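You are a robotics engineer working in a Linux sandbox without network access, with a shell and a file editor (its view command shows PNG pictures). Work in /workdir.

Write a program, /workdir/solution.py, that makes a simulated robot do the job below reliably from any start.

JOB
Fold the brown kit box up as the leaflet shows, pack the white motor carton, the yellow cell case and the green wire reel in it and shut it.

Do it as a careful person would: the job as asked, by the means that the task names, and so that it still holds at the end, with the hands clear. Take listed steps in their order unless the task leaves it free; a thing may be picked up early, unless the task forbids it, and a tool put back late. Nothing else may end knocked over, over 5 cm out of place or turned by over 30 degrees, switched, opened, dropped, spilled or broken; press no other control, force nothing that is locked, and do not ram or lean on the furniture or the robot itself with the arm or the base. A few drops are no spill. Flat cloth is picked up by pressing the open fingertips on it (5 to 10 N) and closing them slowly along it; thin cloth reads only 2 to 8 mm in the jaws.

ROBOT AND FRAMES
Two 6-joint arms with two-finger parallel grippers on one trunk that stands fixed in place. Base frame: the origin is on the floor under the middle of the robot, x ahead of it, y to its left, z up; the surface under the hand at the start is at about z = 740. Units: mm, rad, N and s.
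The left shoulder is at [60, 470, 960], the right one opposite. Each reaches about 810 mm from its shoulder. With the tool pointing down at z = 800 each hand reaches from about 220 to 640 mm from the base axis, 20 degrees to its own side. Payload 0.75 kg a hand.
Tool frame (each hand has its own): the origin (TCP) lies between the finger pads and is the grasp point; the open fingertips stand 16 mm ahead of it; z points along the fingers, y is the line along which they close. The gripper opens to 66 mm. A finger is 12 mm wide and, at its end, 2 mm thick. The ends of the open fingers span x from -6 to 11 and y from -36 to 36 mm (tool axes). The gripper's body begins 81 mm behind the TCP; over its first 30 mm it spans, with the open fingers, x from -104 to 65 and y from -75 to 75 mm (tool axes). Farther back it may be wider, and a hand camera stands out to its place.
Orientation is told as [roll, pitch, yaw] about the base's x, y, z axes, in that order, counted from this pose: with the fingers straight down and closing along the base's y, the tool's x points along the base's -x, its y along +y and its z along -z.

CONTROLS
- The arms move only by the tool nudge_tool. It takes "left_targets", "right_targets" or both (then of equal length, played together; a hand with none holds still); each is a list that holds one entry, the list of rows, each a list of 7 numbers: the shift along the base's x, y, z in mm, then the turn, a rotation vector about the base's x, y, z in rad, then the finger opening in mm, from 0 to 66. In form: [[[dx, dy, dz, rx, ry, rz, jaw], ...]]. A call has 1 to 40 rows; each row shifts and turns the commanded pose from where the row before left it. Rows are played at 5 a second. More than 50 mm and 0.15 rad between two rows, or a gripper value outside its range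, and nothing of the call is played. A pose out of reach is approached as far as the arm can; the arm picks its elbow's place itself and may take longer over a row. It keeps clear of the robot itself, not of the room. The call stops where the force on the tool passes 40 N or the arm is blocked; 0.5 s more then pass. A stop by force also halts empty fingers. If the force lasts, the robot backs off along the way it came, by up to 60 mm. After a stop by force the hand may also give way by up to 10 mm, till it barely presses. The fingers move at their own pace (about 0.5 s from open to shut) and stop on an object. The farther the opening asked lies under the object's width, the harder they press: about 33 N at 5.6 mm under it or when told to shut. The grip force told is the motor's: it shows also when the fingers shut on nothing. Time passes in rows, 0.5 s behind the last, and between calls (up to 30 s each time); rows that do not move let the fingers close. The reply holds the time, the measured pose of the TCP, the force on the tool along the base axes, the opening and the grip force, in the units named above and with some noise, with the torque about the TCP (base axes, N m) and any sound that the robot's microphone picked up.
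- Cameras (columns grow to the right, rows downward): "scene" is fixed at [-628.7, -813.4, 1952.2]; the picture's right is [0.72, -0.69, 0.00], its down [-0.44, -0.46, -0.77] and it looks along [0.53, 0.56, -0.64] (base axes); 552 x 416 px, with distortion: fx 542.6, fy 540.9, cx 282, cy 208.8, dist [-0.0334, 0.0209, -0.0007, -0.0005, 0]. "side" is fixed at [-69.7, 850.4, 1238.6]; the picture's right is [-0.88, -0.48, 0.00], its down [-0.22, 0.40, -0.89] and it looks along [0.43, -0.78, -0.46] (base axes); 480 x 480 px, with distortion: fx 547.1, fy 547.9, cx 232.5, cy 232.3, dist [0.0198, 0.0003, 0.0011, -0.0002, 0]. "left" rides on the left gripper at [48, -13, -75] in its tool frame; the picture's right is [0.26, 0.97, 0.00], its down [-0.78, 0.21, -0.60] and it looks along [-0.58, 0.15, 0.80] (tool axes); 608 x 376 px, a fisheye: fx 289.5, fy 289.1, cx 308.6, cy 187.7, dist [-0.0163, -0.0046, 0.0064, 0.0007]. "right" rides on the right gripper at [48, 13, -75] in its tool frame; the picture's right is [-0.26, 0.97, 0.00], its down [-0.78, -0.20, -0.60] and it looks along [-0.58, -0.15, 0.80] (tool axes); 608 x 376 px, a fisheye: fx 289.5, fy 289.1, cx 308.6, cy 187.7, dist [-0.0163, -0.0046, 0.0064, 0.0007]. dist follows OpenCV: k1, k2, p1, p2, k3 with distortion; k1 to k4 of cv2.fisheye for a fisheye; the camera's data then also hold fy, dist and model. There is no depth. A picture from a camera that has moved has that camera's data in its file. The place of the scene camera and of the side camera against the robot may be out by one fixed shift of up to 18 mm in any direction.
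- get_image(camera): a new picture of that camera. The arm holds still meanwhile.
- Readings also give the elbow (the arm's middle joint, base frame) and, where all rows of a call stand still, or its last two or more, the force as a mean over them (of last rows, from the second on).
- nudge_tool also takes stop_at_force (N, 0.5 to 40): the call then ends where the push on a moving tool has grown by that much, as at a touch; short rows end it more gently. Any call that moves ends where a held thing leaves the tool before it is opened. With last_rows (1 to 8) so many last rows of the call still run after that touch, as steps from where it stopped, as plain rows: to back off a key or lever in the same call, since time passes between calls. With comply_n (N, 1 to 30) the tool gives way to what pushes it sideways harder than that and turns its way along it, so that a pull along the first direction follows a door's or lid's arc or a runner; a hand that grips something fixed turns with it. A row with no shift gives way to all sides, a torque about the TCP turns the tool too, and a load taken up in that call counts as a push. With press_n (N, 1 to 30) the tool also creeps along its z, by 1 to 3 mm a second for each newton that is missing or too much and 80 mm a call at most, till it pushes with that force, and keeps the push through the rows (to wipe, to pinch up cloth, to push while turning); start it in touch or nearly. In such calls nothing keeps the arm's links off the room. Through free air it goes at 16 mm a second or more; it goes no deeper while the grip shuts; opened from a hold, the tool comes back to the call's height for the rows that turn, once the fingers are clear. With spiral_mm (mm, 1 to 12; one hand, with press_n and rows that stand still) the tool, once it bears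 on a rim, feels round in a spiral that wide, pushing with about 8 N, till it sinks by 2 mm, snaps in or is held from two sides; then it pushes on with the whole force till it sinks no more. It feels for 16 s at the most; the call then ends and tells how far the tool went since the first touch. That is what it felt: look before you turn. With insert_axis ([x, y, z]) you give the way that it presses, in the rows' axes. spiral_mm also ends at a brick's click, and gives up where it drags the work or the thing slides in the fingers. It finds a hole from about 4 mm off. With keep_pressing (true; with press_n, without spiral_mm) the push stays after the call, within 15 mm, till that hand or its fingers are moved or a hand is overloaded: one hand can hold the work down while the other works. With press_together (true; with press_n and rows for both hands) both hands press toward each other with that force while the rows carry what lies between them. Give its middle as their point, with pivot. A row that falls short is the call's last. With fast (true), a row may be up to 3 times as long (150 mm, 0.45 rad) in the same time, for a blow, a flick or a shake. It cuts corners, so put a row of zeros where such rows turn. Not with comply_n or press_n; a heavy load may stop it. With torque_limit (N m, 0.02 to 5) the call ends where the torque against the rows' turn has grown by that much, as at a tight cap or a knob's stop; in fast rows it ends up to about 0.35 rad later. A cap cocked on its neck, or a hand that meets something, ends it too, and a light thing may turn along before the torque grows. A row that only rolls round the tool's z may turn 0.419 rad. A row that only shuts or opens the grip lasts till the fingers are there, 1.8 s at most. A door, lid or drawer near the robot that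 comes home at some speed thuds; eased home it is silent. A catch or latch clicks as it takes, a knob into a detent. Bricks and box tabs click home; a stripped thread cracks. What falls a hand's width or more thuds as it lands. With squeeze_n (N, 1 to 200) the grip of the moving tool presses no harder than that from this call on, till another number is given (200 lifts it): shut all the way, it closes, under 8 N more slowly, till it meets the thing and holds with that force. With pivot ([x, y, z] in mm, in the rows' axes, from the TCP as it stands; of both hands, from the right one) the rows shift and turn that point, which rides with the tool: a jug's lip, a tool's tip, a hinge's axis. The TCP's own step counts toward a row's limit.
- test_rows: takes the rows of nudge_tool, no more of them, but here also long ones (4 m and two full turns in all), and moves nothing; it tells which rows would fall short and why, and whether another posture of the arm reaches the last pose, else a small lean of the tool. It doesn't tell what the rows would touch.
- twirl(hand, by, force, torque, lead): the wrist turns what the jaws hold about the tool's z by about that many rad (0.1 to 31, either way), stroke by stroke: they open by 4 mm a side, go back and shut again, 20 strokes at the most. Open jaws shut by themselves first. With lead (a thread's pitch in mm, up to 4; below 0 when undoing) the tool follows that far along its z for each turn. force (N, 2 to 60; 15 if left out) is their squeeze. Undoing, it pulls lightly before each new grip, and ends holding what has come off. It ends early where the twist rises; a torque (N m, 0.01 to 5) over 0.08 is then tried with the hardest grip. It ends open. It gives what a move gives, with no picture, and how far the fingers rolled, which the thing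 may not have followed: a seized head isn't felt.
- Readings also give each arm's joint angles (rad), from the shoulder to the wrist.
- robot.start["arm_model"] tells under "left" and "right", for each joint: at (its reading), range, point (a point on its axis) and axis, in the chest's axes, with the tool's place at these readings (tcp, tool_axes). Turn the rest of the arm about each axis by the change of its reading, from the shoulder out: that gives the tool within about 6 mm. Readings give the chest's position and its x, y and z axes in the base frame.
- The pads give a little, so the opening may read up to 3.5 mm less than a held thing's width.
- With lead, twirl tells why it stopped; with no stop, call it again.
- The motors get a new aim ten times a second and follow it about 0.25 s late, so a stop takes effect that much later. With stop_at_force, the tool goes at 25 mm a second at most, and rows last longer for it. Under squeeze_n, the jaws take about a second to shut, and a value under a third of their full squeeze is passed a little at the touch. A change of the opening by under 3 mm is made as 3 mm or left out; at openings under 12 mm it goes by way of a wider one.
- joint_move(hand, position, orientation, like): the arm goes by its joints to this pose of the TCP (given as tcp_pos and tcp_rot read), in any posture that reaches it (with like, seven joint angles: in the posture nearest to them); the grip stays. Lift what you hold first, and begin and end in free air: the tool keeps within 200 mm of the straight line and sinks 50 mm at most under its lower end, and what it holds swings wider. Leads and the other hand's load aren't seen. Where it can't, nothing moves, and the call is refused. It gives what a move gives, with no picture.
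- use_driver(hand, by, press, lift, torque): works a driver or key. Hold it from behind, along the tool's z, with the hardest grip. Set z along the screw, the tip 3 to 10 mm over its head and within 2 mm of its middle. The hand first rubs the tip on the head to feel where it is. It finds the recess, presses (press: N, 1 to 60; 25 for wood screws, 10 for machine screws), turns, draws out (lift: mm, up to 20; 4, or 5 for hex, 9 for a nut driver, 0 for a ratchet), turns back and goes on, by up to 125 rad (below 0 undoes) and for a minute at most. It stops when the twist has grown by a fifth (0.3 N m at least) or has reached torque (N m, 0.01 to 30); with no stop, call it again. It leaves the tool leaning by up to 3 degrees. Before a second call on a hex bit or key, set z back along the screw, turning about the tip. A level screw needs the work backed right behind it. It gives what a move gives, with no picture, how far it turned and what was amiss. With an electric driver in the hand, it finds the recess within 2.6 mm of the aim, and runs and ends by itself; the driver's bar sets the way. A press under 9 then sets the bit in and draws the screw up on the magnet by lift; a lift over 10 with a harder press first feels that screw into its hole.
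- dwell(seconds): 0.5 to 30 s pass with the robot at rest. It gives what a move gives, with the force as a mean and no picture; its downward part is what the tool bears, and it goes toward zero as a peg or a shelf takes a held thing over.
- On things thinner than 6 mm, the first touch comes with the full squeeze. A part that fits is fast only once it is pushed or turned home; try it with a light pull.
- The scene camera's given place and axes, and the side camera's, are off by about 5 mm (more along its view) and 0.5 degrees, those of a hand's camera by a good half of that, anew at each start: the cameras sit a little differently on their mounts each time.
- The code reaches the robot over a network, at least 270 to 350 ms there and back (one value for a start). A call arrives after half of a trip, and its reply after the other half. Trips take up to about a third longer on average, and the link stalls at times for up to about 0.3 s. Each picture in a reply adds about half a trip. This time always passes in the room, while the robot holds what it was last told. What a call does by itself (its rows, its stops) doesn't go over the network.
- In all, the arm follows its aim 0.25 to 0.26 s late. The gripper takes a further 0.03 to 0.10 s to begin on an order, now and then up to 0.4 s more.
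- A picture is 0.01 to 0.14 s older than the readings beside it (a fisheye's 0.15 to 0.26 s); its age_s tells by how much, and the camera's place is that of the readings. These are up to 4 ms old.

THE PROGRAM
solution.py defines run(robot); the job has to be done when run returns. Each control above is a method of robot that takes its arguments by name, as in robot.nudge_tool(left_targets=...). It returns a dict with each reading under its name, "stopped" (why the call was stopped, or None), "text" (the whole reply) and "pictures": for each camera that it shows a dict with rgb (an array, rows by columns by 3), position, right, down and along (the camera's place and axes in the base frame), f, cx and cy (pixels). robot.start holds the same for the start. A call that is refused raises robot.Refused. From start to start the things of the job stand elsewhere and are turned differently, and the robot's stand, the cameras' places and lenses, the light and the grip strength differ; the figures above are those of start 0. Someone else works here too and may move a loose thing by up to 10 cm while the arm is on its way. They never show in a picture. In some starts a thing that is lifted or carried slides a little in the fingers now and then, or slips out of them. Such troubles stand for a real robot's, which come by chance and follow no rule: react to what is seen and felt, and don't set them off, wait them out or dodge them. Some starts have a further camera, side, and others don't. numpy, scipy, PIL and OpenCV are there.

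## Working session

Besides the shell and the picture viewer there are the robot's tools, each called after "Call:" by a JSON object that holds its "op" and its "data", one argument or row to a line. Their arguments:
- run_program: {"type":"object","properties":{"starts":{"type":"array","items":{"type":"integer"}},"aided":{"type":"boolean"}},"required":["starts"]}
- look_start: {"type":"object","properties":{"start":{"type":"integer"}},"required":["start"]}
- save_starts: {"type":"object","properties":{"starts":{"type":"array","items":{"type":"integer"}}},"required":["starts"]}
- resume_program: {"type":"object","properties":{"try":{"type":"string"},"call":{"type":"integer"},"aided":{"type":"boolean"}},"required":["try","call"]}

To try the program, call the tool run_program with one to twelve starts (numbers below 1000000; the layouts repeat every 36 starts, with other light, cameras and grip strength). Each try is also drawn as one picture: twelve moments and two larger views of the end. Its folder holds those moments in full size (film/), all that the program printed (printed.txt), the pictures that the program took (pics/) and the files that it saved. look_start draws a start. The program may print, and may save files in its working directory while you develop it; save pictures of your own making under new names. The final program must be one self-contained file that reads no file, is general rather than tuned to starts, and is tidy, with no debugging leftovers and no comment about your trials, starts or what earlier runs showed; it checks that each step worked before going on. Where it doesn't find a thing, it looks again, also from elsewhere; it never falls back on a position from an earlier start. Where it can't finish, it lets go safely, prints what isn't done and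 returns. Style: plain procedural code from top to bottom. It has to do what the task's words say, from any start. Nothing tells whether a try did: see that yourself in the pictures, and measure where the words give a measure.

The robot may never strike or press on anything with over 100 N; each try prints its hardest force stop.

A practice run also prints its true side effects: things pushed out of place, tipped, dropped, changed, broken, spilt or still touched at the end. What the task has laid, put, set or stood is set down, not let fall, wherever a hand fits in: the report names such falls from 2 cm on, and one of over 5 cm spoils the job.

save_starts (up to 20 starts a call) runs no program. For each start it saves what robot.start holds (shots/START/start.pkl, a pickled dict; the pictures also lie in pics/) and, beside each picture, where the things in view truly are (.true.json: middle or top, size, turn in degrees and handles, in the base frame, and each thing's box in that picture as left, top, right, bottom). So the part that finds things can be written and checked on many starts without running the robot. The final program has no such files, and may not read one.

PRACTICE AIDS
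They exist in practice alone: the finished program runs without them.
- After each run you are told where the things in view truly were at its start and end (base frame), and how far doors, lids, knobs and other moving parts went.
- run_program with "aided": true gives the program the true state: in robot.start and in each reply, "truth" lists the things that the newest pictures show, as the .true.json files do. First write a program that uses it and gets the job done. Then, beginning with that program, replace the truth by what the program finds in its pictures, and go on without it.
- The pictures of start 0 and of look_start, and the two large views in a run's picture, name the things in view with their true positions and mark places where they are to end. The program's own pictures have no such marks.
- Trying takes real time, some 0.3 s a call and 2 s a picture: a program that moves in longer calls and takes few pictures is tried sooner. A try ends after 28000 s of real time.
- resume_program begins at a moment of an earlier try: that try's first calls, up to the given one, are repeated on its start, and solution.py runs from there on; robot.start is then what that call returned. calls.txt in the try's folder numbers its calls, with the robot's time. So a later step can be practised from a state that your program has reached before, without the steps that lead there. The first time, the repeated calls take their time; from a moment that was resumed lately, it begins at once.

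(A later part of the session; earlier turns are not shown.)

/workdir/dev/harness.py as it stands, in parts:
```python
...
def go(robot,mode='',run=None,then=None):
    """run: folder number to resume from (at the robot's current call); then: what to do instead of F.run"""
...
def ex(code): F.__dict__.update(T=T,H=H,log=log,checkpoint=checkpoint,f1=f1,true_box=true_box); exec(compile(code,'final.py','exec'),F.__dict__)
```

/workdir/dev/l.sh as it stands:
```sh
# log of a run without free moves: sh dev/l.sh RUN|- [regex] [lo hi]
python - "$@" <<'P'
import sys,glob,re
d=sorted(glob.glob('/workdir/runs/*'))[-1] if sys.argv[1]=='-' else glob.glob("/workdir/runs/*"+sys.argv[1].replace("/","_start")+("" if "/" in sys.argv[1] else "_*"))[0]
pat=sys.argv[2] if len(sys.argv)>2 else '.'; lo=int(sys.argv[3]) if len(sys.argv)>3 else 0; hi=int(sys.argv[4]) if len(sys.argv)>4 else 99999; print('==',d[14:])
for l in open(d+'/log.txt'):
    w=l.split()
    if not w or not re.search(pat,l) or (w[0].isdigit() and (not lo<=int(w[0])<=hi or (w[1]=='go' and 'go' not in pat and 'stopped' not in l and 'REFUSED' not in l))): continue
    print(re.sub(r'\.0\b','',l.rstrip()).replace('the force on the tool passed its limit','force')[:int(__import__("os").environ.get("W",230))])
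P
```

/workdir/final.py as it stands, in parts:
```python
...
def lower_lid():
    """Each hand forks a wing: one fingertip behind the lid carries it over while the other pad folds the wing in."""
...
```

```bash
cd /workdir; for s in 1 2 3; do W=330 sh dev/l.sh 087/$s 'LOOK|lower_lid|tuck|TROUBLE|wall|<dictcomp>' 320 999 | sed -E 's/(side|fear|bear)[+-]=[-0-9/?]+ ?//g; s/(front|top|inner)=[-0-9/?]+ ?//g' | tail -32; done
```

```text
== 087_start1
329 LOOK () [450.7 19.9 90.7] err [-1.6 -6.7 -0.7] back=37/35? lid=15/15 flap=94/95 wing+=43/48 wing-=49/54
344 LOOK () [450.9 19.9 90.6] err [-2 -7.2 -0.7] back=37/35? lid=15/15 flap=94/95 wing+=42/48 wing-=45/54
365 LOOK () [450.7 19.9 90.7] err [-1.7 -6.9 -0.7] back=37/35? lid=15/15 flap=94/95 wing+=44/48 wing-=46/54
371 lower_lid:1235 l [59.1 65.9 144.3] d[-7.9 8.1 1.5] r[0.6 0.9 -0.3] F[5 5 -1] g43 | r [-61.3 62.9 148.2] d[5.7 5 5.4] r[0.6 -1.6 0.5] F[-6 6 -0] g43
372 lower_lid:1238 l [55.3 6.9 81.5] d[-11.7 4.8 10] r[-0.3 1.1 -0.2] F[6 7 9] g42.8 | r [-58.4 3.5 83.5] d[8.6 1.4 12] r[-0.4 -1.9 0.4] F[-6 7 6] g42.8
373 lower_lid:1240 l [107.7 20.7 126.7] d[-4.3 2.5 2.6] r[-0 0.7 0.1] F[-5 -6 -4] g43 | r [-110.3 18.7 128.7] d[1.7 0.5 4.6] r[0 -1.3 0] F[5 -6 -4] g43
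379 LOOK ('back',) [454.7 17.9 90] err [-0.9 -6.6 -0.8] back=96/47 lid=82/38 flap=94/95 wing+=88/25 wing-=87/28
381 tuck_flap:1253 l [40.5 -54.7 54] d[-1.5 -0.7 -1.4] r[-1 -0.3 -0.9] F[2 2 11] g65.5
382 tuck_flap:1258 l [40.2 -54.3 127.9] d[-1.8 -0.3 2.5] r[-0.3 0.5 0.1] F[-0 -1 -4] g66
388 LOOK ('back',) [454.9 17.9 90.1] err [-2.1 -6.7 -0.6] back=53/47 lid=-9/38 flap=100/95 wing+=84/25 wing-=87/28
394 LOOK ('back',) [454.9 17.9 90.1] err [-0.9 -6.4 -0.6] back=95/47 lid=84/38 flap=100/95 wing+=72/25 wing-=90/28
396 tuck_flap:1253 l [44.2 -55.2 53.4] d[2.2 -1.2 -2] r[-0.4 -0.2 -0.3] F[4 8 10] g65.5
397 tuck_flap:1258 l [43.8 -54.3 127.7] d[1.8 -0.3 2.3] r[0.1 0.5 0.1] F[-1 -1 -4] g66
403 LOOK ('back',) [455 17.9 90] err [-1.2 -6.7 -0.6] back=95/47 lid=83/38 flap=101/95 wing+=71/25 wing-=89/28
wall 548 t 1130.9
== 087_start2
327 LOOK ('flap',) [404.7 148.8 179.8] err [1.4 -5.1 -0.9] flap=95/97 wing+=47/47 wing-=56/54
329 take_front_wall:1033 l [49.7 -88 21.3] d[-0.3 0 -0.7] r[-0.2 0.1 -0.2] F[0 -1 2] g8.4
331 leave_front_wall:1040 l [49.3 -84.9 88.7] d[-0.7 3.1 3.7] r[0.5 0.7 -0] F[0 -0 -5] g34.4
334 LOOK () [408.2 64.3 181.4] err [-0.8 -4.9 -1] flap=95/97 wing+=48/47 wing-=55/54
336 take_front_wall:1033 l [50.6 -85.8 22] d[0.6 2.2 0] r[0.1 0.2 -0.1] F[-3 3 11] g8.4
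342 leave_front_wall:1040 l [48.3 -85.4 89.8] d[-1.7 2.6 4.8] r[0.5 0.5 -0.2] F[-0 -1 -5] g34.4
348 LOOK ('back',) [410.4 61.9 182.1] err [-0.2 -7.2 -1] back=40/38 lid=15/17 flap=91/91 wing+=49/47 wing-=53/54
350 take_front_wall:1033 l [51 -86.7 20.5] d[1 1.3 -1.5] r[0.1 -0 0.1] F[2 -3 7] g8.3
352 leave_front_wall:1040 l [50 -89.1 88.7] d[0 -1.1 3.7] r[-0.1 0.5 -0.1] F[-1 -1 -4] g34.4
355 LOOK () [452.3 20.3 90.9] err [-3.1 -5.8 -1] back=37/38? lid=15/16 flap=91/91 wing+=45/47 wing-=52/54
366 LOOK () [452.3 20.3 90.9] err [-3.1 -5.5 -1] back=37/38? lid=15/16 flap=91/91 wing+=45/47 wing-=51/54
379 LOOK () [452.3 20.3 90.9] err [-3.1 -5.9 -1] back=37/35? lid=15/16 flap=91/91 wing+=45/47 wing-=51/54
392 LOOK () [452.3 20.3 90.9] err [-3.1 -5.7 -1] back=37/35? lid=15/16 flap=91/91 wing+=44/47 wing-=50/54
398 lower_lid:1235 l [59.3 62 142.8] d[-7.7 4.1 -0] r[0.4 0.5 -0.3] F[5 5 1] g43 | r [-58.5 65.4 151.7] d[8.5 7.6 8.9] r[0.5 -1 0.2] F[-6 5 -0] g42.6
399 lower_lid:1238 l [54.6 2.5 82.1] d[-12.4 0.4 10.6] r[-1.1 1.4 -0.4] F[6 7 11] g42.7 | r [-55.5 7.9 83.5] d[11.5 5.8 11.9] r[0.5 -1.7 0.2] F[-6 7 4] g42.6
400 lower_lid:1240 l [108.4 18.7 126.3] d[-3.6 0.5 2.2] r[-0.2 0.5 -0.1] F[-4 -6 -3] g43 | r [-106.6 21.8 131.7] d[5.4 3.6 7.6] r[0.3 -1 -0.2] F[6 -7 -3] g42.6
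406 LOOK ('back',) [460.7 17.6 89.8] err [-2.1 -5.9 -0.6] back=97/47 lid=82/37 flap=91/91 wing+=88/27 wing-=87/28
408 tuck_flap:1253 l [42.9 -55.4 54.2] d[0.9 -1.4 -1.2] r[-0.9 -0.3 -0.8] F[1 3 11] g65.5
409 tuck_flap:1258 l [41.5 -56.1 129.1] d[-0.5 -2.1 3.7] r[-0.2 0.4 0] F[-1 -0 -4] g66
415 LOOK ('back',) [460.7 17.6 89.8] err [-2.1 -5.8 -0.6] back=97/47 lid=81/37 flap=91/91 wing+=88/27 wing-=89/28
417 tuck_flap:1253 l [41 -54.9 54.3] d[-1 -0.9 -1.1] r[-0.8 -0.2 -1.1] F[4 4 13] g65.4
418 tuck_flap:1258 l [41.5 -53.9 125.9] d[-0.5 0.1 0.5] r[-0.2 0.3 -0.1] F[-0 -0 -4] g66
424 LOOK ('back',) [462.2 17.2 89.1] err [-2.2 -5.9 -0.8] back=96/47 lid=83/37 flap=91/91 wing+=88/27 wing-=88/28
426 tuck_flap:1253 l [41.1 -55.2 54.4] d[-0.9 -1.2 -1] r[-0.9 -0.2 -0.9] F[4 9 12] g65.5
427 tuck_flap:1258 l [40.5 -52.7 128.1] d[-1.5 1.3 2.7] r[0 0.5 0] F[-0 -0 -4] g66
433 LOOK ('back',) [462.5 17 89] err [-2 -5.9 -0.7] back=95/46 lid=83/37 flap=91/91 wing+=88/27 wing-=87/28
wall 553 t 1213.1
== 087_start3
327 LOOK () [460.3 18.4 90.9] err [-7.8 -3.5 0.1] back=36/35? lid=17/16 flap=95/96 wing+=40/49 wing-=48/54
340 LOOK () [460.3 18.4 90.9] err [-8.3 -3.5 0] back=36/35? lid=17/16 flap=95/96 wing+=38/49 wing-=44/54
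346 lower_lid:1235 l [62.9 60.4 142.6] d[-4.1 2.5 -0.3] r[-0.3 -0.2 -0.3] F[7 6 0] g42.8 | r [-65.9 59.2 142.3] d[1.1 1.4 -0.5] r[0.2 -0.1 -0.6] F[-7 6 -0] g42.6
347 lower_lid:1238 l [61.8 3.6 76.2] d[-5.2 1.6 4.6] r[-0.5 0.6 -0.4] F[3 4 5] g43 | r [-64.7 2.1 76.1] d[2.3 0 4.5] r[-0.1 -0.3 -0.5] F[-4 7 6] g42.1
348 lower_lid:1240 l [112.3 20.1 124.5] d[0.3 1.9 0.4] r[-0.4 -0.4 0] F[-3 -5 -5] g43 | r [-117 16.2 124.3] d[-5 -1.9 0.2] r[-0 0.4 -0.8] F[5 -8 -4] g42.6
354 LOOK ('back',) [466 18.3 92] err [-7.2 -3.9 -0.2] back=96/48 lid=82/40 flap=95/97 wing+=88/21 wing-=88/19
356 tuck_flap:1253 l [45.3 -58.4 51.7] d[3.3 -4.4 -3.7] r[-1.4 -0.3 -0.5] F[-2 -1 8] g65.9
357 tuck_flap:1258 l [44.8 -57.5 127.1] d[2.8 -3.5 1.7] r[-0.3 -0.1 0.1] F[-1 1 -4] g65.9
363 LOOK ('back',) [466 18.3 92] err [-7.1 -4 0] back=94/48 lid=85/40 flap=95/97 wing+=88/21 wing-=89/19
365 tuck_flap:1253 l [44.7 -56 54.2] d[2.7 -2 -1.2] r[-0.8 -0.3 -0.5] F[4 6 11] g65.5
366 tuck_flap:1258 l [45.3 -54.8 125.7] d[3.3 -0.8 0.3] r[-0.1 -0.2 0.4] F[1 0 -5] g65.9
372 LOOK ('back',) [466.3 18.3 91.8] err [-6.8 -4 -0.3] back=95/48 lid=84/40 flap=95/97 wing+=88/21 wing-=89/19
374 tuck_flap:1253 l [45.4 -55.6 53.5] d[3.4 -1.6 -1.9] r[-0.3 -0.4 -0.5] F[6 9 12] g65.4
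375 tuck_flap:1258 l [44.7 -56.1 125.4] d[2.7 -2.1 -0] r[0 -0 0.2] F[0 1 -6] g65.9
381 LOOK ('back',) [466.3 18.3 91.8] err [-7.7 -3.9 -0.4] back=96/48 lid=83/40 flap=95/97 wing+=87/21 wing-=89/19
wall 515 t 1125.1
```

View /workdir/runs/087_start3/film.png

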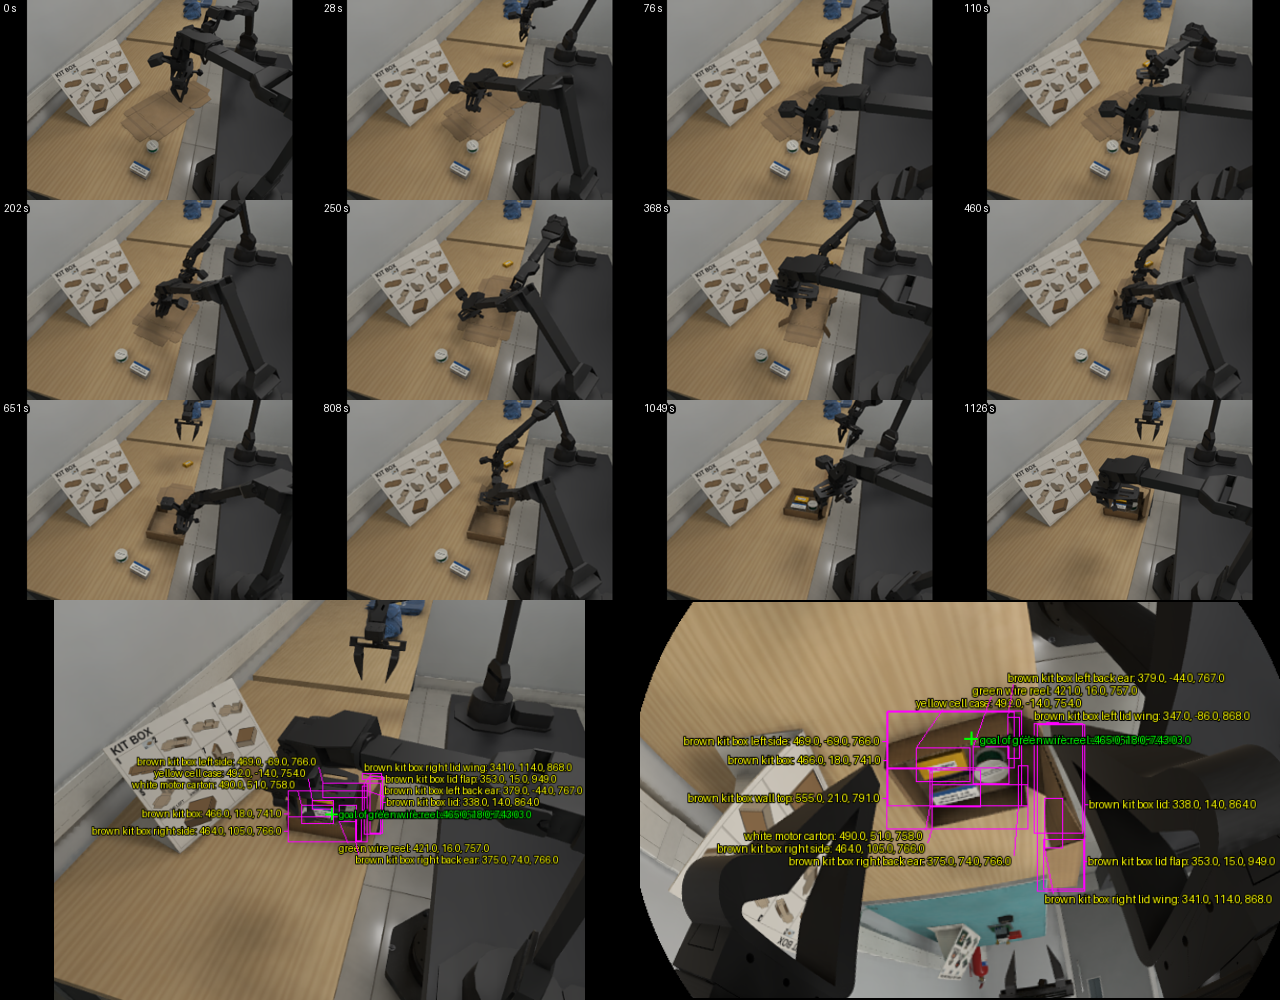

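```bash
cd /workdir; grep -n "^def " dev/prim.py | tr '\n' ' '; python - <<'P'
import re
s=open('/workdir/dev/prim.py').read()
for m in re.finditer(r'^def (\w+)\(.*?(?=^def |\Z)',s,re.S|re.M):
    if 'fork' in m.group(0) or 'fork' in m.group(1): print(m.group(0))
P
```

```text
6:def fake(g): 8:def eased(h,p,R): 15:def swing(h,a,b,jaw): 22:def travel(h,p,R,jaw,z=840,tag='go'): 28:def drag(x,y,yaw): 37:def park(h): travel(h,np.array([330,-SGN[h]*380,900.]),lean(SGN[h]*D(45),0),66) 38:def cs(a): return np.array([np.cos(D(a)),np.sin(D(a))]) 39:def start_flap(name,bias=0,peek=False): 70:def pusher(name,R,at): 79:def push_over(name,top=160,hold=2,peek=False): 94:def pin(h,at,R,force=10): 96:def lift(h,dz=60,jaw=None): 98:def aside(*hands): 100:def fold_ear(name,top=155,hold=2,r=42,z=30): 108:def spline(keys,n): 111:def roll_front(peek=True,scoop=True,X=-45): 135:def on_lid(a,b,r,n=0): 138:def tipped(p,t): return Rx(D(t))@(np.asarray(p,float)-[0,-93,0])+[0,-93,0] 139:def hold_front(x=50,z=22,jaw=0,t=0): return (W(tipped([x,-88,z],t)),WR(Rx(D(t))@lean(D(180),D(G['lean']))),jaw) 140:def clamp_front(ln=4): 143:def raise_lid(peek=True): 155:def turn_tray(x,y,yaw): 159:def let_go(): follow({'left':[hold_front(z=z,jaw=34) for z in(22,22,22,40,60,85)]},'let go') 161:def ok(h,p,R): 163:def pack(name,T): 179:def shut_lid(peek=True): 197:def tuck(b0): def roll_front(peek=True,scoop=True,X=-45):
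    h='left'; base=lean(D(180),D(3)); fake(0)
    def at(u,z,phi,g,fu=0,fz=0,jaw=None,X=X):
        """inner fingertip u inside the front crease, z above the table; hand leaning out by phi; fingers g apart"""
        T=Rx(D(phi)); R=T@base
        return (W([X,-91.5+u,z]+T@[0,-g/2,0]),WR(R),g if jaw is None else jaw,WR(np.eye(3))@[0,fu,fz],TIP+R.T@T@[0,g/2,0])
    def pk(t):
        if peek: snap('scene',t)
    if scoop:
        travel(h,*at(-120,12,35,0)[:3])
        follow({h:[at(*k) for k in((-118,6,35,0),(-114,3,35,0),(-109,2.5,35,0),(-104,2.5,35,0,1))]+[at(*k) for k in spline([(-104,2.5,35,0,1,0),(-98,6,35,0,3,0),(-90,22,35,0,3,0),(-79,40,35,0,2,0),(-60,55,35,0,2,0),(-38,63,35,0,1,0)],3)]},'scoop',squeeze_n=200); pk('scoop')
    follow({h:[at(*k) for k in spline([(-38,63,35,0,1,0),(-30,67,30,25,1,0),(-22,70,25,50,1,0),(-22,70,25,50,1,0),(0,72,20,50,1,0),(16,68,20,50,1,-1),(27,60,20,50,1,-2),(30,52,20,48,0,-3),(30,44,18,40,0,-4),(28,36,15,34,0,-4)],3)]},'sweep')
    follow({h:[at(*k) for k in spline([(28,36,15,34,0,-4),(25,29,10,28,0,-3),(21,24,5,22,0,-2)],3)]},'fork'); pk('fork')
    follow({h:[at(u,z,p,g,0,-3,j) for u,z,p,g,j in((18,21,2,19,0),(15,19,0,16,0),(12,18,0,13,0),(8.4,18,0,10,0),(8.4,18,0,10,0))]},'clamp'); pk('clamp')
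    follow({h:[at(8.4,z,0,10,0,-f,0) for z,f in((16,6),(15,9),(14,12),(13,14),(13,14))]},'seat'); pk('seat')
    R=lean(D(225),D(37),D(-90)); dn=R[:,1]*np.sign(-R[2,1])*2
    P=lambda z,f=0:(W(np.array([66,-91.5+6,z])-dn),WR(R),0,(0,0,-f)); L=lambda z,f=0,j=0:at(8.4,z,0,10,0,-f,j)
    lift('right',75); travel('right',*P(75)[:3],z=815)
    follow({'left':[L(20,0,14),L(21,0,14),L(21,0,14),L(21),L(21),L(21),L(21),L(21)]},'light',squeeze_n=8); pk('light')
    follow({'right':[P(68),P(62),P(58),P(56,4),P(55,8),P(54,12),P(54,12)]},'press'); pk('12')
    follow({'right':[P(53,16),P(52,18),P(52,18)],'left':[L(20,4),L(18,6),L(17,6)]},'press'); pk('18')
    follow({'right':[P(51,21),P(51,23),P(51,23)],'left':[L(16,6),L(15,6),L(14,6)]},'press'); pk('23')
    follow({'left':[L(14,6)]*4},'firm',squeeze_n=200); pk('firm')
    lift('right',50); follow({h:[at(18.5,z,0,30) for z in(15,15,15,35,60,90)]},'off'); look('rolled')

def shut_lid(peek=True):
    S={'left':1,'right':-1}; fake(0)
    def row(h,a,b,r,x,k=3,f=0,n=0,dy=0,fz=0):
        """rear fingertip behind the lid at r, x; k: how far the fork has been turned round the lid's edge"""
        s=S[h]; K=np.array([[.88,-.12,.46,-20,0,38],[.75,.05,.65,-28,0,32.5],[.5,.25,.83,-37,0,22.3],[.5,.25,.83,-34,23.4,13.5]])
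        ax,v=np.array([np.interp(k,range(4),c) for c in K.T]).reshape(2,3)*[s,1,1]; R=frame(-ax,y=-s*v)
        return (W(on_lid(a,b,r,4+n)+[s*x,dy,0]-v/2),WR(R),43,WR(np.eye(3))@[-s*f,0,-fz])
    both=lambda keys,tag:follow({h:[row(h,*k) for k in keys] for h in S},tag,squeeze_n=200)
    pk=lambda t:peek and snap('scene',t)
    for h in S: travel(h,*row(h,34,13,135,120,0,0,12)[:3],z=900)
    both(spline([(34,13,135,120,0,0,12),(34,13,135,70,0,0,12),(46,18,130,70,.4,0,12),(58,23,125,70,1,0,10),(72,28,112,70,2,0,3),(76,30,105,72,3,0,0)],4),'raise'); pk('raised')
    both(spline([(76,30,105,72,3,0),(77,31,105,61,3,2),(78,32,105,50,3,4)],4),'squeeze'); pk('squeezed')
    rear=lambda a,b:100-27*np.sin(D(a+b-120))
    carry=lambda keys:both([(a,b,rear(a,b),50,3,4) for a,b in spline(keys,4)],'carry')
    carry([(78,32),(83,40),(87,50)]); pk('b')
    carry([(87,50),(90,62),(91,72)]); pk('c')
    both([(91,72,rear(91,72),x,3,0,n) for x,n in((52,0),(57,0),(63,0),(68,1),(70,4),(75,12),(85,30),(95,55))],'release'); park('right'); look('tucked',back=90,lid=70)
    tuck(np.degrees(G['box']['lid']))
```

```bash
cd /workdir; grep -n -A4 "^def frame" dev/*.py | head -12; sed -n 135,137p dev/prim.py; cat > solution.py <<'P'
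import sys; sys.path.insert(0,'/workdir/dev')
import harness
def run(robot): harness.go(robot,'truth',('087',340),lambda: harness.ex('''
H['split']=4
lower_lid()
'''))
P
ls runs/087_start3/pics | head -5
```

```text
dev/base.py:8:def frame(z,y=None,x=None):
dev/base.py-9-    z=unit(z)
dev/base.py-10-    if y is not None:
dev/base.py-11-        y=np.asarray(y,float); y=unit(y-z*(y@z)); x=np.cross(y,z)
dev/base.py-12-    else:
def on_lid(a,b,r,n=0):
    """point r along the lid and n outside it, with the back wall at a and the lid at b"""
    c,s=cs(a+b); return np.r_[0,np.array([91.5,1.5])+49.1*cs(a)+r*np.array([c,s])+n*np.array([s,-c])]
000_left.json
000_left.png
000_right.json
000_right.png
000_scene.json
```

Call:
{"op": "resume_program", "data": {
  "try": "087_start3",
  "call": 340,
  "aided": true
}}

```text
start 3: the program ran to its end; ended at 1053 s after 28 calls; force stops 0; side effects: kit box right dust is still touched; picture: runs/088_start3/film.png
truly, at the start (base frame, mm): brown kit box middle [480.0, 70.0, 741.0], turned 148.0 degrees; white motor carton middle [461.0, 416.0, 755.0], turned -14.0 degrees; brown kit box inside top [479.0, 69.0, 743.0], turned 148.0 degrees; yellow cell case middle [417.0, -436.0, 751.0], turned -123.0 degrees; green wire reel middle [447.0, 294.0, 754.0], turned 146.0 degrees; brown kit box right lid wing middle [272.0, -72.0, 741.0], turned to 0.0 degrees (shut 90.0, open 0.0); brown kit box right back ear middle [324.0, 31.0, 741.0], turned to 0.0 degrees (shut 90.0, open 0.0); brown kit box lid middle [359.0, -123.0, 741.0], turned to -0.0 degrees (shut 90.0, open 0.0); brown kit box back wall middle [418.0, -29.0, 741.0], turned to -0.0 degrees (shut 90.0, open 0.0); brown kit box right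 front ear middle [448.0, 228.0, 741.0], turned to -0.0 degrees (shut 90.0, open 0.0); brown kit box right side middle [386.0, 129.0, 741.0], turned to 0.0 degrees (shut 90.0, open 0.0); brown kit box lid flap middle [303.0, -213.0, 741.0], turned to 0.0 degrees (shut 90.0, open 0.0); brown kit box left lid wing middle [443.0, -179.0, 741.0], turned to 0.0 degrees (shut 90.0, open 0.0); brown kit box left back ear middle [513.0, -87.0, 741.0], turned to 0.0 degrees (shut 90.0, open 0.0); brown kit box front wall middle [542.0, 169.0, 741.0], turned to -0.0 degrees (shut 90.0, open 0.0); brown kit box wall top middle [556.0, 192.0, 741.0], turned to -0.0 degrees (shut 90.0, open 0.0)
truly, at the end (base frame, mm): brown kit box middle [466.0, 16.0, 741.0], turned 91.0 degrees; white motor carton middle [490.0, 49.0, 758.0], turned 2.0 degrees; brown kit box inside top [465.0, 16.0, 743.0], turned 91.0 degrees; yellow cell case middle [491.0, -15.0, 754.0], turned -180.0 degrees; green wire reel middle [421.0, 14.0, 757.0], turned -168.0 degrees; brown kit box right lid wing middle [421.0, 116.0, 853.0], turned to 19.1 degrees (shut 90.0, open 0.0); brown kit box left lid wing middle [424.0, -85.0, 853.0], turned to 17.4 degrees (shut 90.0, open 0.0); brown kit box right side middle [465.0, 103.0, 766.0], turned to 90.4 degrees (shut 90.0, open 0.0); brown kit box left side middle [468.0, -70.0, 766.0], turned to 91.1 degrees (shut 90.0, open 0.0); brown kit box lid middle [416.0, 15.0, 854.0], turned to 57.5 degrees (shut 90.0, open 0.0); brown kit box lid flap middle [486.0, 16.0, 906.0], turned to 96.8 degrees (shut 90.0, open 0.0); brown kit box right back ear middle [376.0, 74.0, 766.0], turned to 88.7 degrees (shut 90.0, open 0.0); brown kit box left back ear middle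 [378.0, -44.0, 765.0], turned to 88.9 degrees (shut 90.0, open 0.0); brown kit box right front ear middle [554.0, 75.0, 766.0], turned to 89.6 degrees (shut 90.0, open 0.0); brown kit box left front ear middle [556.0, -39.0, 765.0], turned to 89.6 degrees (shut 90.0, open 0.0); brown kit box back wall middle [367.0, 15.0, 765.0], turned to 72.8 degrees (shut 90.0, open 0.0)
truly, parts that move: brown kit box right lid wing turns from 90 (shut) to 0 (open) degrees: 0 at the start, -1.3 to 89.3 on the way, 19.1 at the end; brown kit box right back ear turns from 90 (shut) to 0 (open) degrees: 0 at the start, -77.5 to 154.6 on the way, 88.7 at the end; brown kit box lid turns from 90 (shut) to 0 (open) degrees: -0 at the start, -1 to 80.5 on the way, 57.5 at the end; brown kit box back wall turns from 90 (shut) to 0 (open) degrees: -0 at the start, -1.6 to 91 on the way, 72.8 at the end; brown kit box right front ear turns from 90 (shut) to 0 (open) degrees: -0 at the start, -77.5 to 154.1 on the way, 89.6 at the end; brown kit box right side turns from 90 (shut) to 0 (open) degrees: 0 at the start, -0.4 to 160.6 on the way, 90.4 at the end; brown kit box lid flap turns from 90 (shut) to 0 (open) degrees: 0 at the start, 0 to 168 on the way, 96.8 at the end; brown kit box left lid wing turns from 90 (shut) to 0 (open) degrees: 0 at the start, -1.4 to 98.7 on the way, 17.4 at the end
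```

```bash
cd /workdir; W=260 sh dev/l.sh 088/3 . | sed -E 's/(side|fear|bear)[+-]=[-0-9/?]+ ?//g; s/(front|top|inner|flap)=[-0-9/?]+ ?//g; s/ r\[[^]]*\]//g' | paste - - | cut -c1-220; ls runs/088_start3/pics | tr '\n' ' '
```

```text
== 088_start3	343 lower_lid:1235 l [79.2 245.3 97.8] d[12.2 187.5 -45] F[5 3 3] g43 | r [-80.1 243.2 98.9] d[-13.1 185.4 -43.9] F[-4 3 3] g42.6
      row 4 [460.4 18.3 90.9] back=35 lid=16 wing+=49 wing-=54	345 lower_lid:1235 l [78.7 196.3 133.9] d[11.7 138.4 -8.9] F[1 -0 -5] g43 | r [-81 196.5 137.9] d[-14 138.6 -4.9] F[-1 -0 -6] g42.6
      row 8 [459.8 17.4 91.4] back=50 lid=19 wing+=49 wing-=54	347 lower_lid:1235 l [81 151 149.4] d[14 93.1 6.6] F[1 -0 -6] g43 | r [-85 149.4 151.6] d[-18 91.5 8.8] F[-1 0 -5] g42.6
      row 12 [459.3 16.7 91.8] back=60 lid=23 wing+=49 wing-=54	349 lower_lid:1235 l [86 94.7 145] d[19 36.8 2.2] F[7 5 1] g43 | r [-91 94.4 145.6] d[-24 36.5 2.8] F[-7 5 -0] g42.6
      row 16 [459 16.4 92.1] back=73 lid=28 wing+=49 wing-=54	351 lower_lid:1235 l [86.7 67 141.1] d[19.7 9.2 -1.7] F[5 6 0] g43 | r [-91.7 66.2 141.9] d[-24.7 8.4 -0.9] F[-5 7 -0] g42.6
      row 20 [459.2 16.5 92.1] back=80 lid=28 wing+=49 wing-=54	353 lower_lid:1235 l [74.2 63.7 140.5] d[7.2 5.8 -2.3] F[8 6 0] g43 | r [-78 62.3 141.9] d[-11 4.5 -0.9] F[-6 6 -0] g42.6
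      row 24 [459.1 16.2 92] back=86 lid=29 wing+=49 wing-=54	355 lower_lid:1235 l [59.3 61.9 140.9] d[-7.7 4 -1.9] F[5 6 2] g43 | r [-64.7 60 142.5] d[2.3 2.2 -0.3] F[-7 7 -0] g42.6
      row 28 [459.4 15.9 92] back=90 lid=31 wing+=49 wing-=54	357 lower_lid:1238 l [58.2 41.6 125.4] d[-8.8 39.5 53.9] F[5 7 3] g43 | r [-63.7 40.7 128] d[3.3 38.6 56.5] F[-5 7 0] g42.6
      row 4 [459.6 16 92] back=90 lid=44 wing+=49 wing-=54	359 lower_lid:1238 l [57.6 21.9 111.4] d[-9.4 19.8 39.9] F[6 7 4] g42.8 | r [-61.4 21 112.9] d[5.6 18.9 41.4] F[-6 8 2] g42.6
      row 8 [464.8 15.8 90.8] back=91 lid=55 wing+=36 wing-=39	361 lower_lid:1238 l [57.7 9.8 90.3] d[-9.3 7.7 18.8] F[5 6 5] g42.8 | r [-61.5 9.3 90.8] d[5.5 7.2 19.2] F[-5 8 4] g42.6
      row 12 [465.3 15.9 90.9] back=91 lid=70 wing+=15 wing-=17	363 lower_lid:1238 l [58 5.2 73.8] d[-9 3.2 2.3] F[4 7 7] g42.8 | r [-61.9 3.6 75.6] d[5.1 1.5 4.1] F[-5 7 4] g42.6
      row 16 [465.5 15.8 91] back=91 lid=80 	365 lower_lid:1240 l [78.7 2.7 77.2] d[-33.3 -15.4 -46.9] F[-8 -6 -2] g42.6 | r [-82.5 1.7 77.9] d[29.5 -16.4 -46.3] F[7 -7 -2] g42.3
      row 4 [466.1 16.2 90.9] back=91 lid=78 	367 lower_lid:1240 l [108.7 18.7 122.9] d[-3.3 0.5 -1.2] F[-6 -7 -3] g43 | r [-114.1 15.9 126] d[-2.1 -2.3 1.9] F[7 -7 -3] g42.6
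      row 8 [466.3 16.2 91] back=73 lid=58 wing+=19 wing-=17	wall 340 t 1052.7
389_right.json 389_right.png 393_scene.json 393_scene.png 395_scene.json 395_scene.png 397_scene.json 397_scene.png 399_scene.json 399_scene.png 401_scene.json 401_scene.png 403_scene.json 403_scene.png 405_scene.json 405_scene.png 407_scene.json 407_scene.png 409_scene.json 409_scene.png 411_scene.json 411_scene.png 413_scene.json 413_scene.png 415_scene.json 415_scene.png 417_scene.json 417_scene.png 
```

```bash
cd /workdir; grep -l "squeezed" runs/*/*.txt | tr '\n' ' '; for f in $(grep -l "squeezed" runs/*/*.txt | tail -3); do echo $f; grep -E "raise|squeeze|carry|release|tucked|^ *[0-9]* *(b|c) " $f | tail -12 | cut -c1-260; done
```

```text
runs/045_start14/log.txt runs/046_start14/log.txt runs/048_start14/log.txt runs/049_start14/log.txt runs/053_start14/log.txt runs/054_start14/log.txt runs/055_start14/log.txt runs/053_start14/log.txt
309 squeeze l [81.4 179.5 138.1] d[-1.6 -3.1 1.3] r[-0.7 1.6 0.5] F[11 3 3] g0.0 | r [-83.8 184.6 133.7] d[-0.8 2.0 -3.2] r[0.2 0.7 -0.1] F[-11 6 4] g0.0  
310 PIC scene squeezed [456.0, 11.0, 741.0] 91.0 0 side+=91.1 side-=90.7 bear+=87.6 bear-=89.0 wing+=86.8 wing-=48.9 top=86.4 inner=92.8 back=41.6 lid=19.3 flap=94.4
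311 carry l [81.7 144.1 153.6] d[-1.3 -4.5 1.2] r[-0.6 1.5 0.4] F[11 4 4] g0.0 | r [-83.3 150.0 150.1] d[-0.3 1.4 -2.4] r[-0.1 -0.0 -0.1] F[-13 7 5] g0.0  
313 carry l [82.8 90.7 162.5] d[-0.2 -3.0 2.0] r[-0.4 1.2 0.4] F[10 6 3] g0.0 | r [-84.3 93.7 157.3] d[-1.3 0.0 -3.3] r[0.3 0.0 -0.3] F[-12 7 2] g0.0  
315 carry l [80.7 4.2 130.4] d[-2.3 2.0 2.6] r[-0.6 1.4 -0.6] F[6 8 4] g0.0 | r [-78.3 4.8 134.2] d[4.7 2.6 6.5] r[-0.3 -0.9 0.2] F[-7 9 8] g0.0  
317 carry l [84.0 -34.1 109.8] d[1.0 -5.2 15.8] r[-1.4 2.6 -0.2] F[2 0 1] g0.0 | r [-76.8 -35.9 134.4] d[6.2 -7.1 40.4] r[-2.7 -3.5 -0.2] F[-2 2 4] g0.0 stopped in row 5 (right hand): the force on the tool passed its limit  
runs/054_start14/log.txt
309 raise l [91.5 66.3 140.6] d[2.5 -0.3 -3.8] r[0.5 -0.7 0.4] F[6 6 -0] g42.9 | r [-88.6 64.1 145.6] d[0.4 -2.5 1.2] r[-0.1 -0.1 -0.2] F[-6 6 1] g42.9  
310 PIC scene raised [453.0, 11.0, 741.0] 90.0 0 side+=91.1 side-=90.7 bear+=89.1 bear-=89.0 wing+=55.0 wing-=53.1 top=86.4 inner=92.8 back=77.9 lid=29.6 flap=94.4
311 squeeze l [65.3 55.1 140.3] d[-0.2 -0.2 -2.1] r[0.4 -0.6 0.0] F[7 3 1] g43.3 | r [-63.7 54.1 144.7] d[1.8 -1.1 2.2] r[-0.3 -0.3 -0.4] F[-8 7 1] g43.3  
312 PIC scene squeezed [456.0, 12.0, 741.0] 90.0 0 side+=91.1 side-=90.7 bear+=89.2 bear-=89.2 wing+=98.0 wing-=99.5 top=86.3 inner=92.8 back=81.1 lid=29.8 flap=94.4
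313 carry l [64.1 23.9 129.9] d[-1.4 1.2 -1.1] r[0.3 -0.3 -0.2] F[8 8 1] g43.3 | r [-63.4 22.0 134.1] d[2.1 -0.7 3.1] r[-0.3 -0.4 -0.2] F[-8 8 -0] g43.3  
315 carry l [64.1 -9.7 107.8] d[-1.4 0.2 0.5] r[0.1 -0.2 -0.0] F[8 8 2] g43.3 | r [-62.4 -10.7 111.0] d[3.1 -0.8 3.6] r[-0.3 -0.2 -0.3] F[-7 8 1] g43.3  
317 carry l [63.3 -28.5 83.7] d[-2.2 -1.7 3.6] r[0.2 0.1 0.3] F[8 7 4] g43.7 | r [-63.5 -27.5 84.2] d[2.0 -0.7 4.1] r[-0.2 -0.4 -0.5] F[-9 9 4] g43.7  
319 release l [87.6 -29.0 82.8] d[0.6 -2.2 2.7] r[-0.3 -0.1 -0.1] F[-6 -7 -3] g42.9 | r [-88.1 -29.4 83.9] d[-1.1 -2.6 3.8] r[-0.6 -0.1 -0.1] F[7 -8 -3] g42.9  
320 PIC scene tucked [484.0, 14.0, 741.0] 89.0 0 side+=91.0 side-=90.7 bear+=90.0 bear-=90.0 wing+=89.1 wing-=88.7 top=86.3 inner=92.8 back=90.5 lid=63.9 flap=94.4
runs/055_start14/log.txt
309 raise l [92.3 64.8 141.9] d[3.3 -1.8 -2.6] r[0.2 -0.6 0.1] F[5 7 0] g42.9 | r [-89.0 63.3 145.4] d[0.0 -3.3 0.9] r[-0.5 0.1 -0.2] F[-5 8 1] g42.9  
310 PIC scene raised [454.0, 11.0, 741.0] 90.0 0 side+=91.1 side-=90.7 bear+=89.1 bear-=89.0 wing+=54.9 wing-=53.4 top=86.4 inner=92.8 back=77.9 lid=29.7 flap=94.4
311 squeeze l [67.4 56.5 140.6] d[0.4 -1.3 -2.2] r[0.4 -0.6 -0.0] F[10 6 -0] g43.3 | r [-65.3 56.5 144.4] d[1.7 -1.4 1.6] r[-0.1 -0.0 -0.7] F[-10 6 1] g43.3  
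312 PIC scene squeezed [455.0, 10.0, 741.0] 90.0 0 side+=91.1 side-=90.7 bear+=89.2 bear-=89.1 wing+=88.1 wing-=100.0 top=86.3 inner=92.8 back=80.1 lid=30.0 flap=94.4
313 carry l [65.0 16.4 112.2] d[-2.0 -1.3 2.7] r[-0.2 -0.2 0.3] F[7 8 4] g41.4 | r [-64.7 16.2 112.9] d[2.3 -1.5 3.3] r[-0.6 -0.7 -0.3] F[-7 5 1] g43.3  
315 carry l [65.2 -2.7 76.7] d[-1.8 -4.8 5.1] r[-0.3 0.6 0.9] F[8 5 7] g41.8 | r [-64.8 0.3 75.8] d[2.2 -1.8 4.3] r[-0.1 -0.6 -0.6] F[-8 6 3] g44.1  
317 release l [114.9 15.7 123.3] d[2.9 -2.5 -0.8] r[-0.4 -0.3 0.0] F[-5 -6 -3] g44.1 | r [-111.1 16.0 127.7] d[0.9 -2.2 3.6] r[-0.4 0.1 -0.6] F[5 -7 -3] g42.9  
319 PIC scene tucked [455.0, 13.0, 741.0] 89.0 0 side+=91.0 side-=90.7 bear+=89.6 bear-=89.6 wing+=89.1 wing-=88.7 front=89.4 top=86.3 inner=92.8 back=89.4 lid=71.8 flap=94.4
```

```bash
cd /workdir; python - <<'P'
import cv2,numpy as np
ims=[]
for n in (393,397,399,401,403,405,407,409):
    im=cv2.imread(f'runs/088_start3/pics/{n}_scene.png'); ims.append(cv2.resize(im[110:260,190:370],None,fx=2.6,fy=2.6,interpolation=cv2.INTER_CUBIC))
cv2.imwrite('m.png',np.vstack([np.hstack(ims[:4]),np.hstack(ims[4:])]))
P
```

```text
(no output)
```

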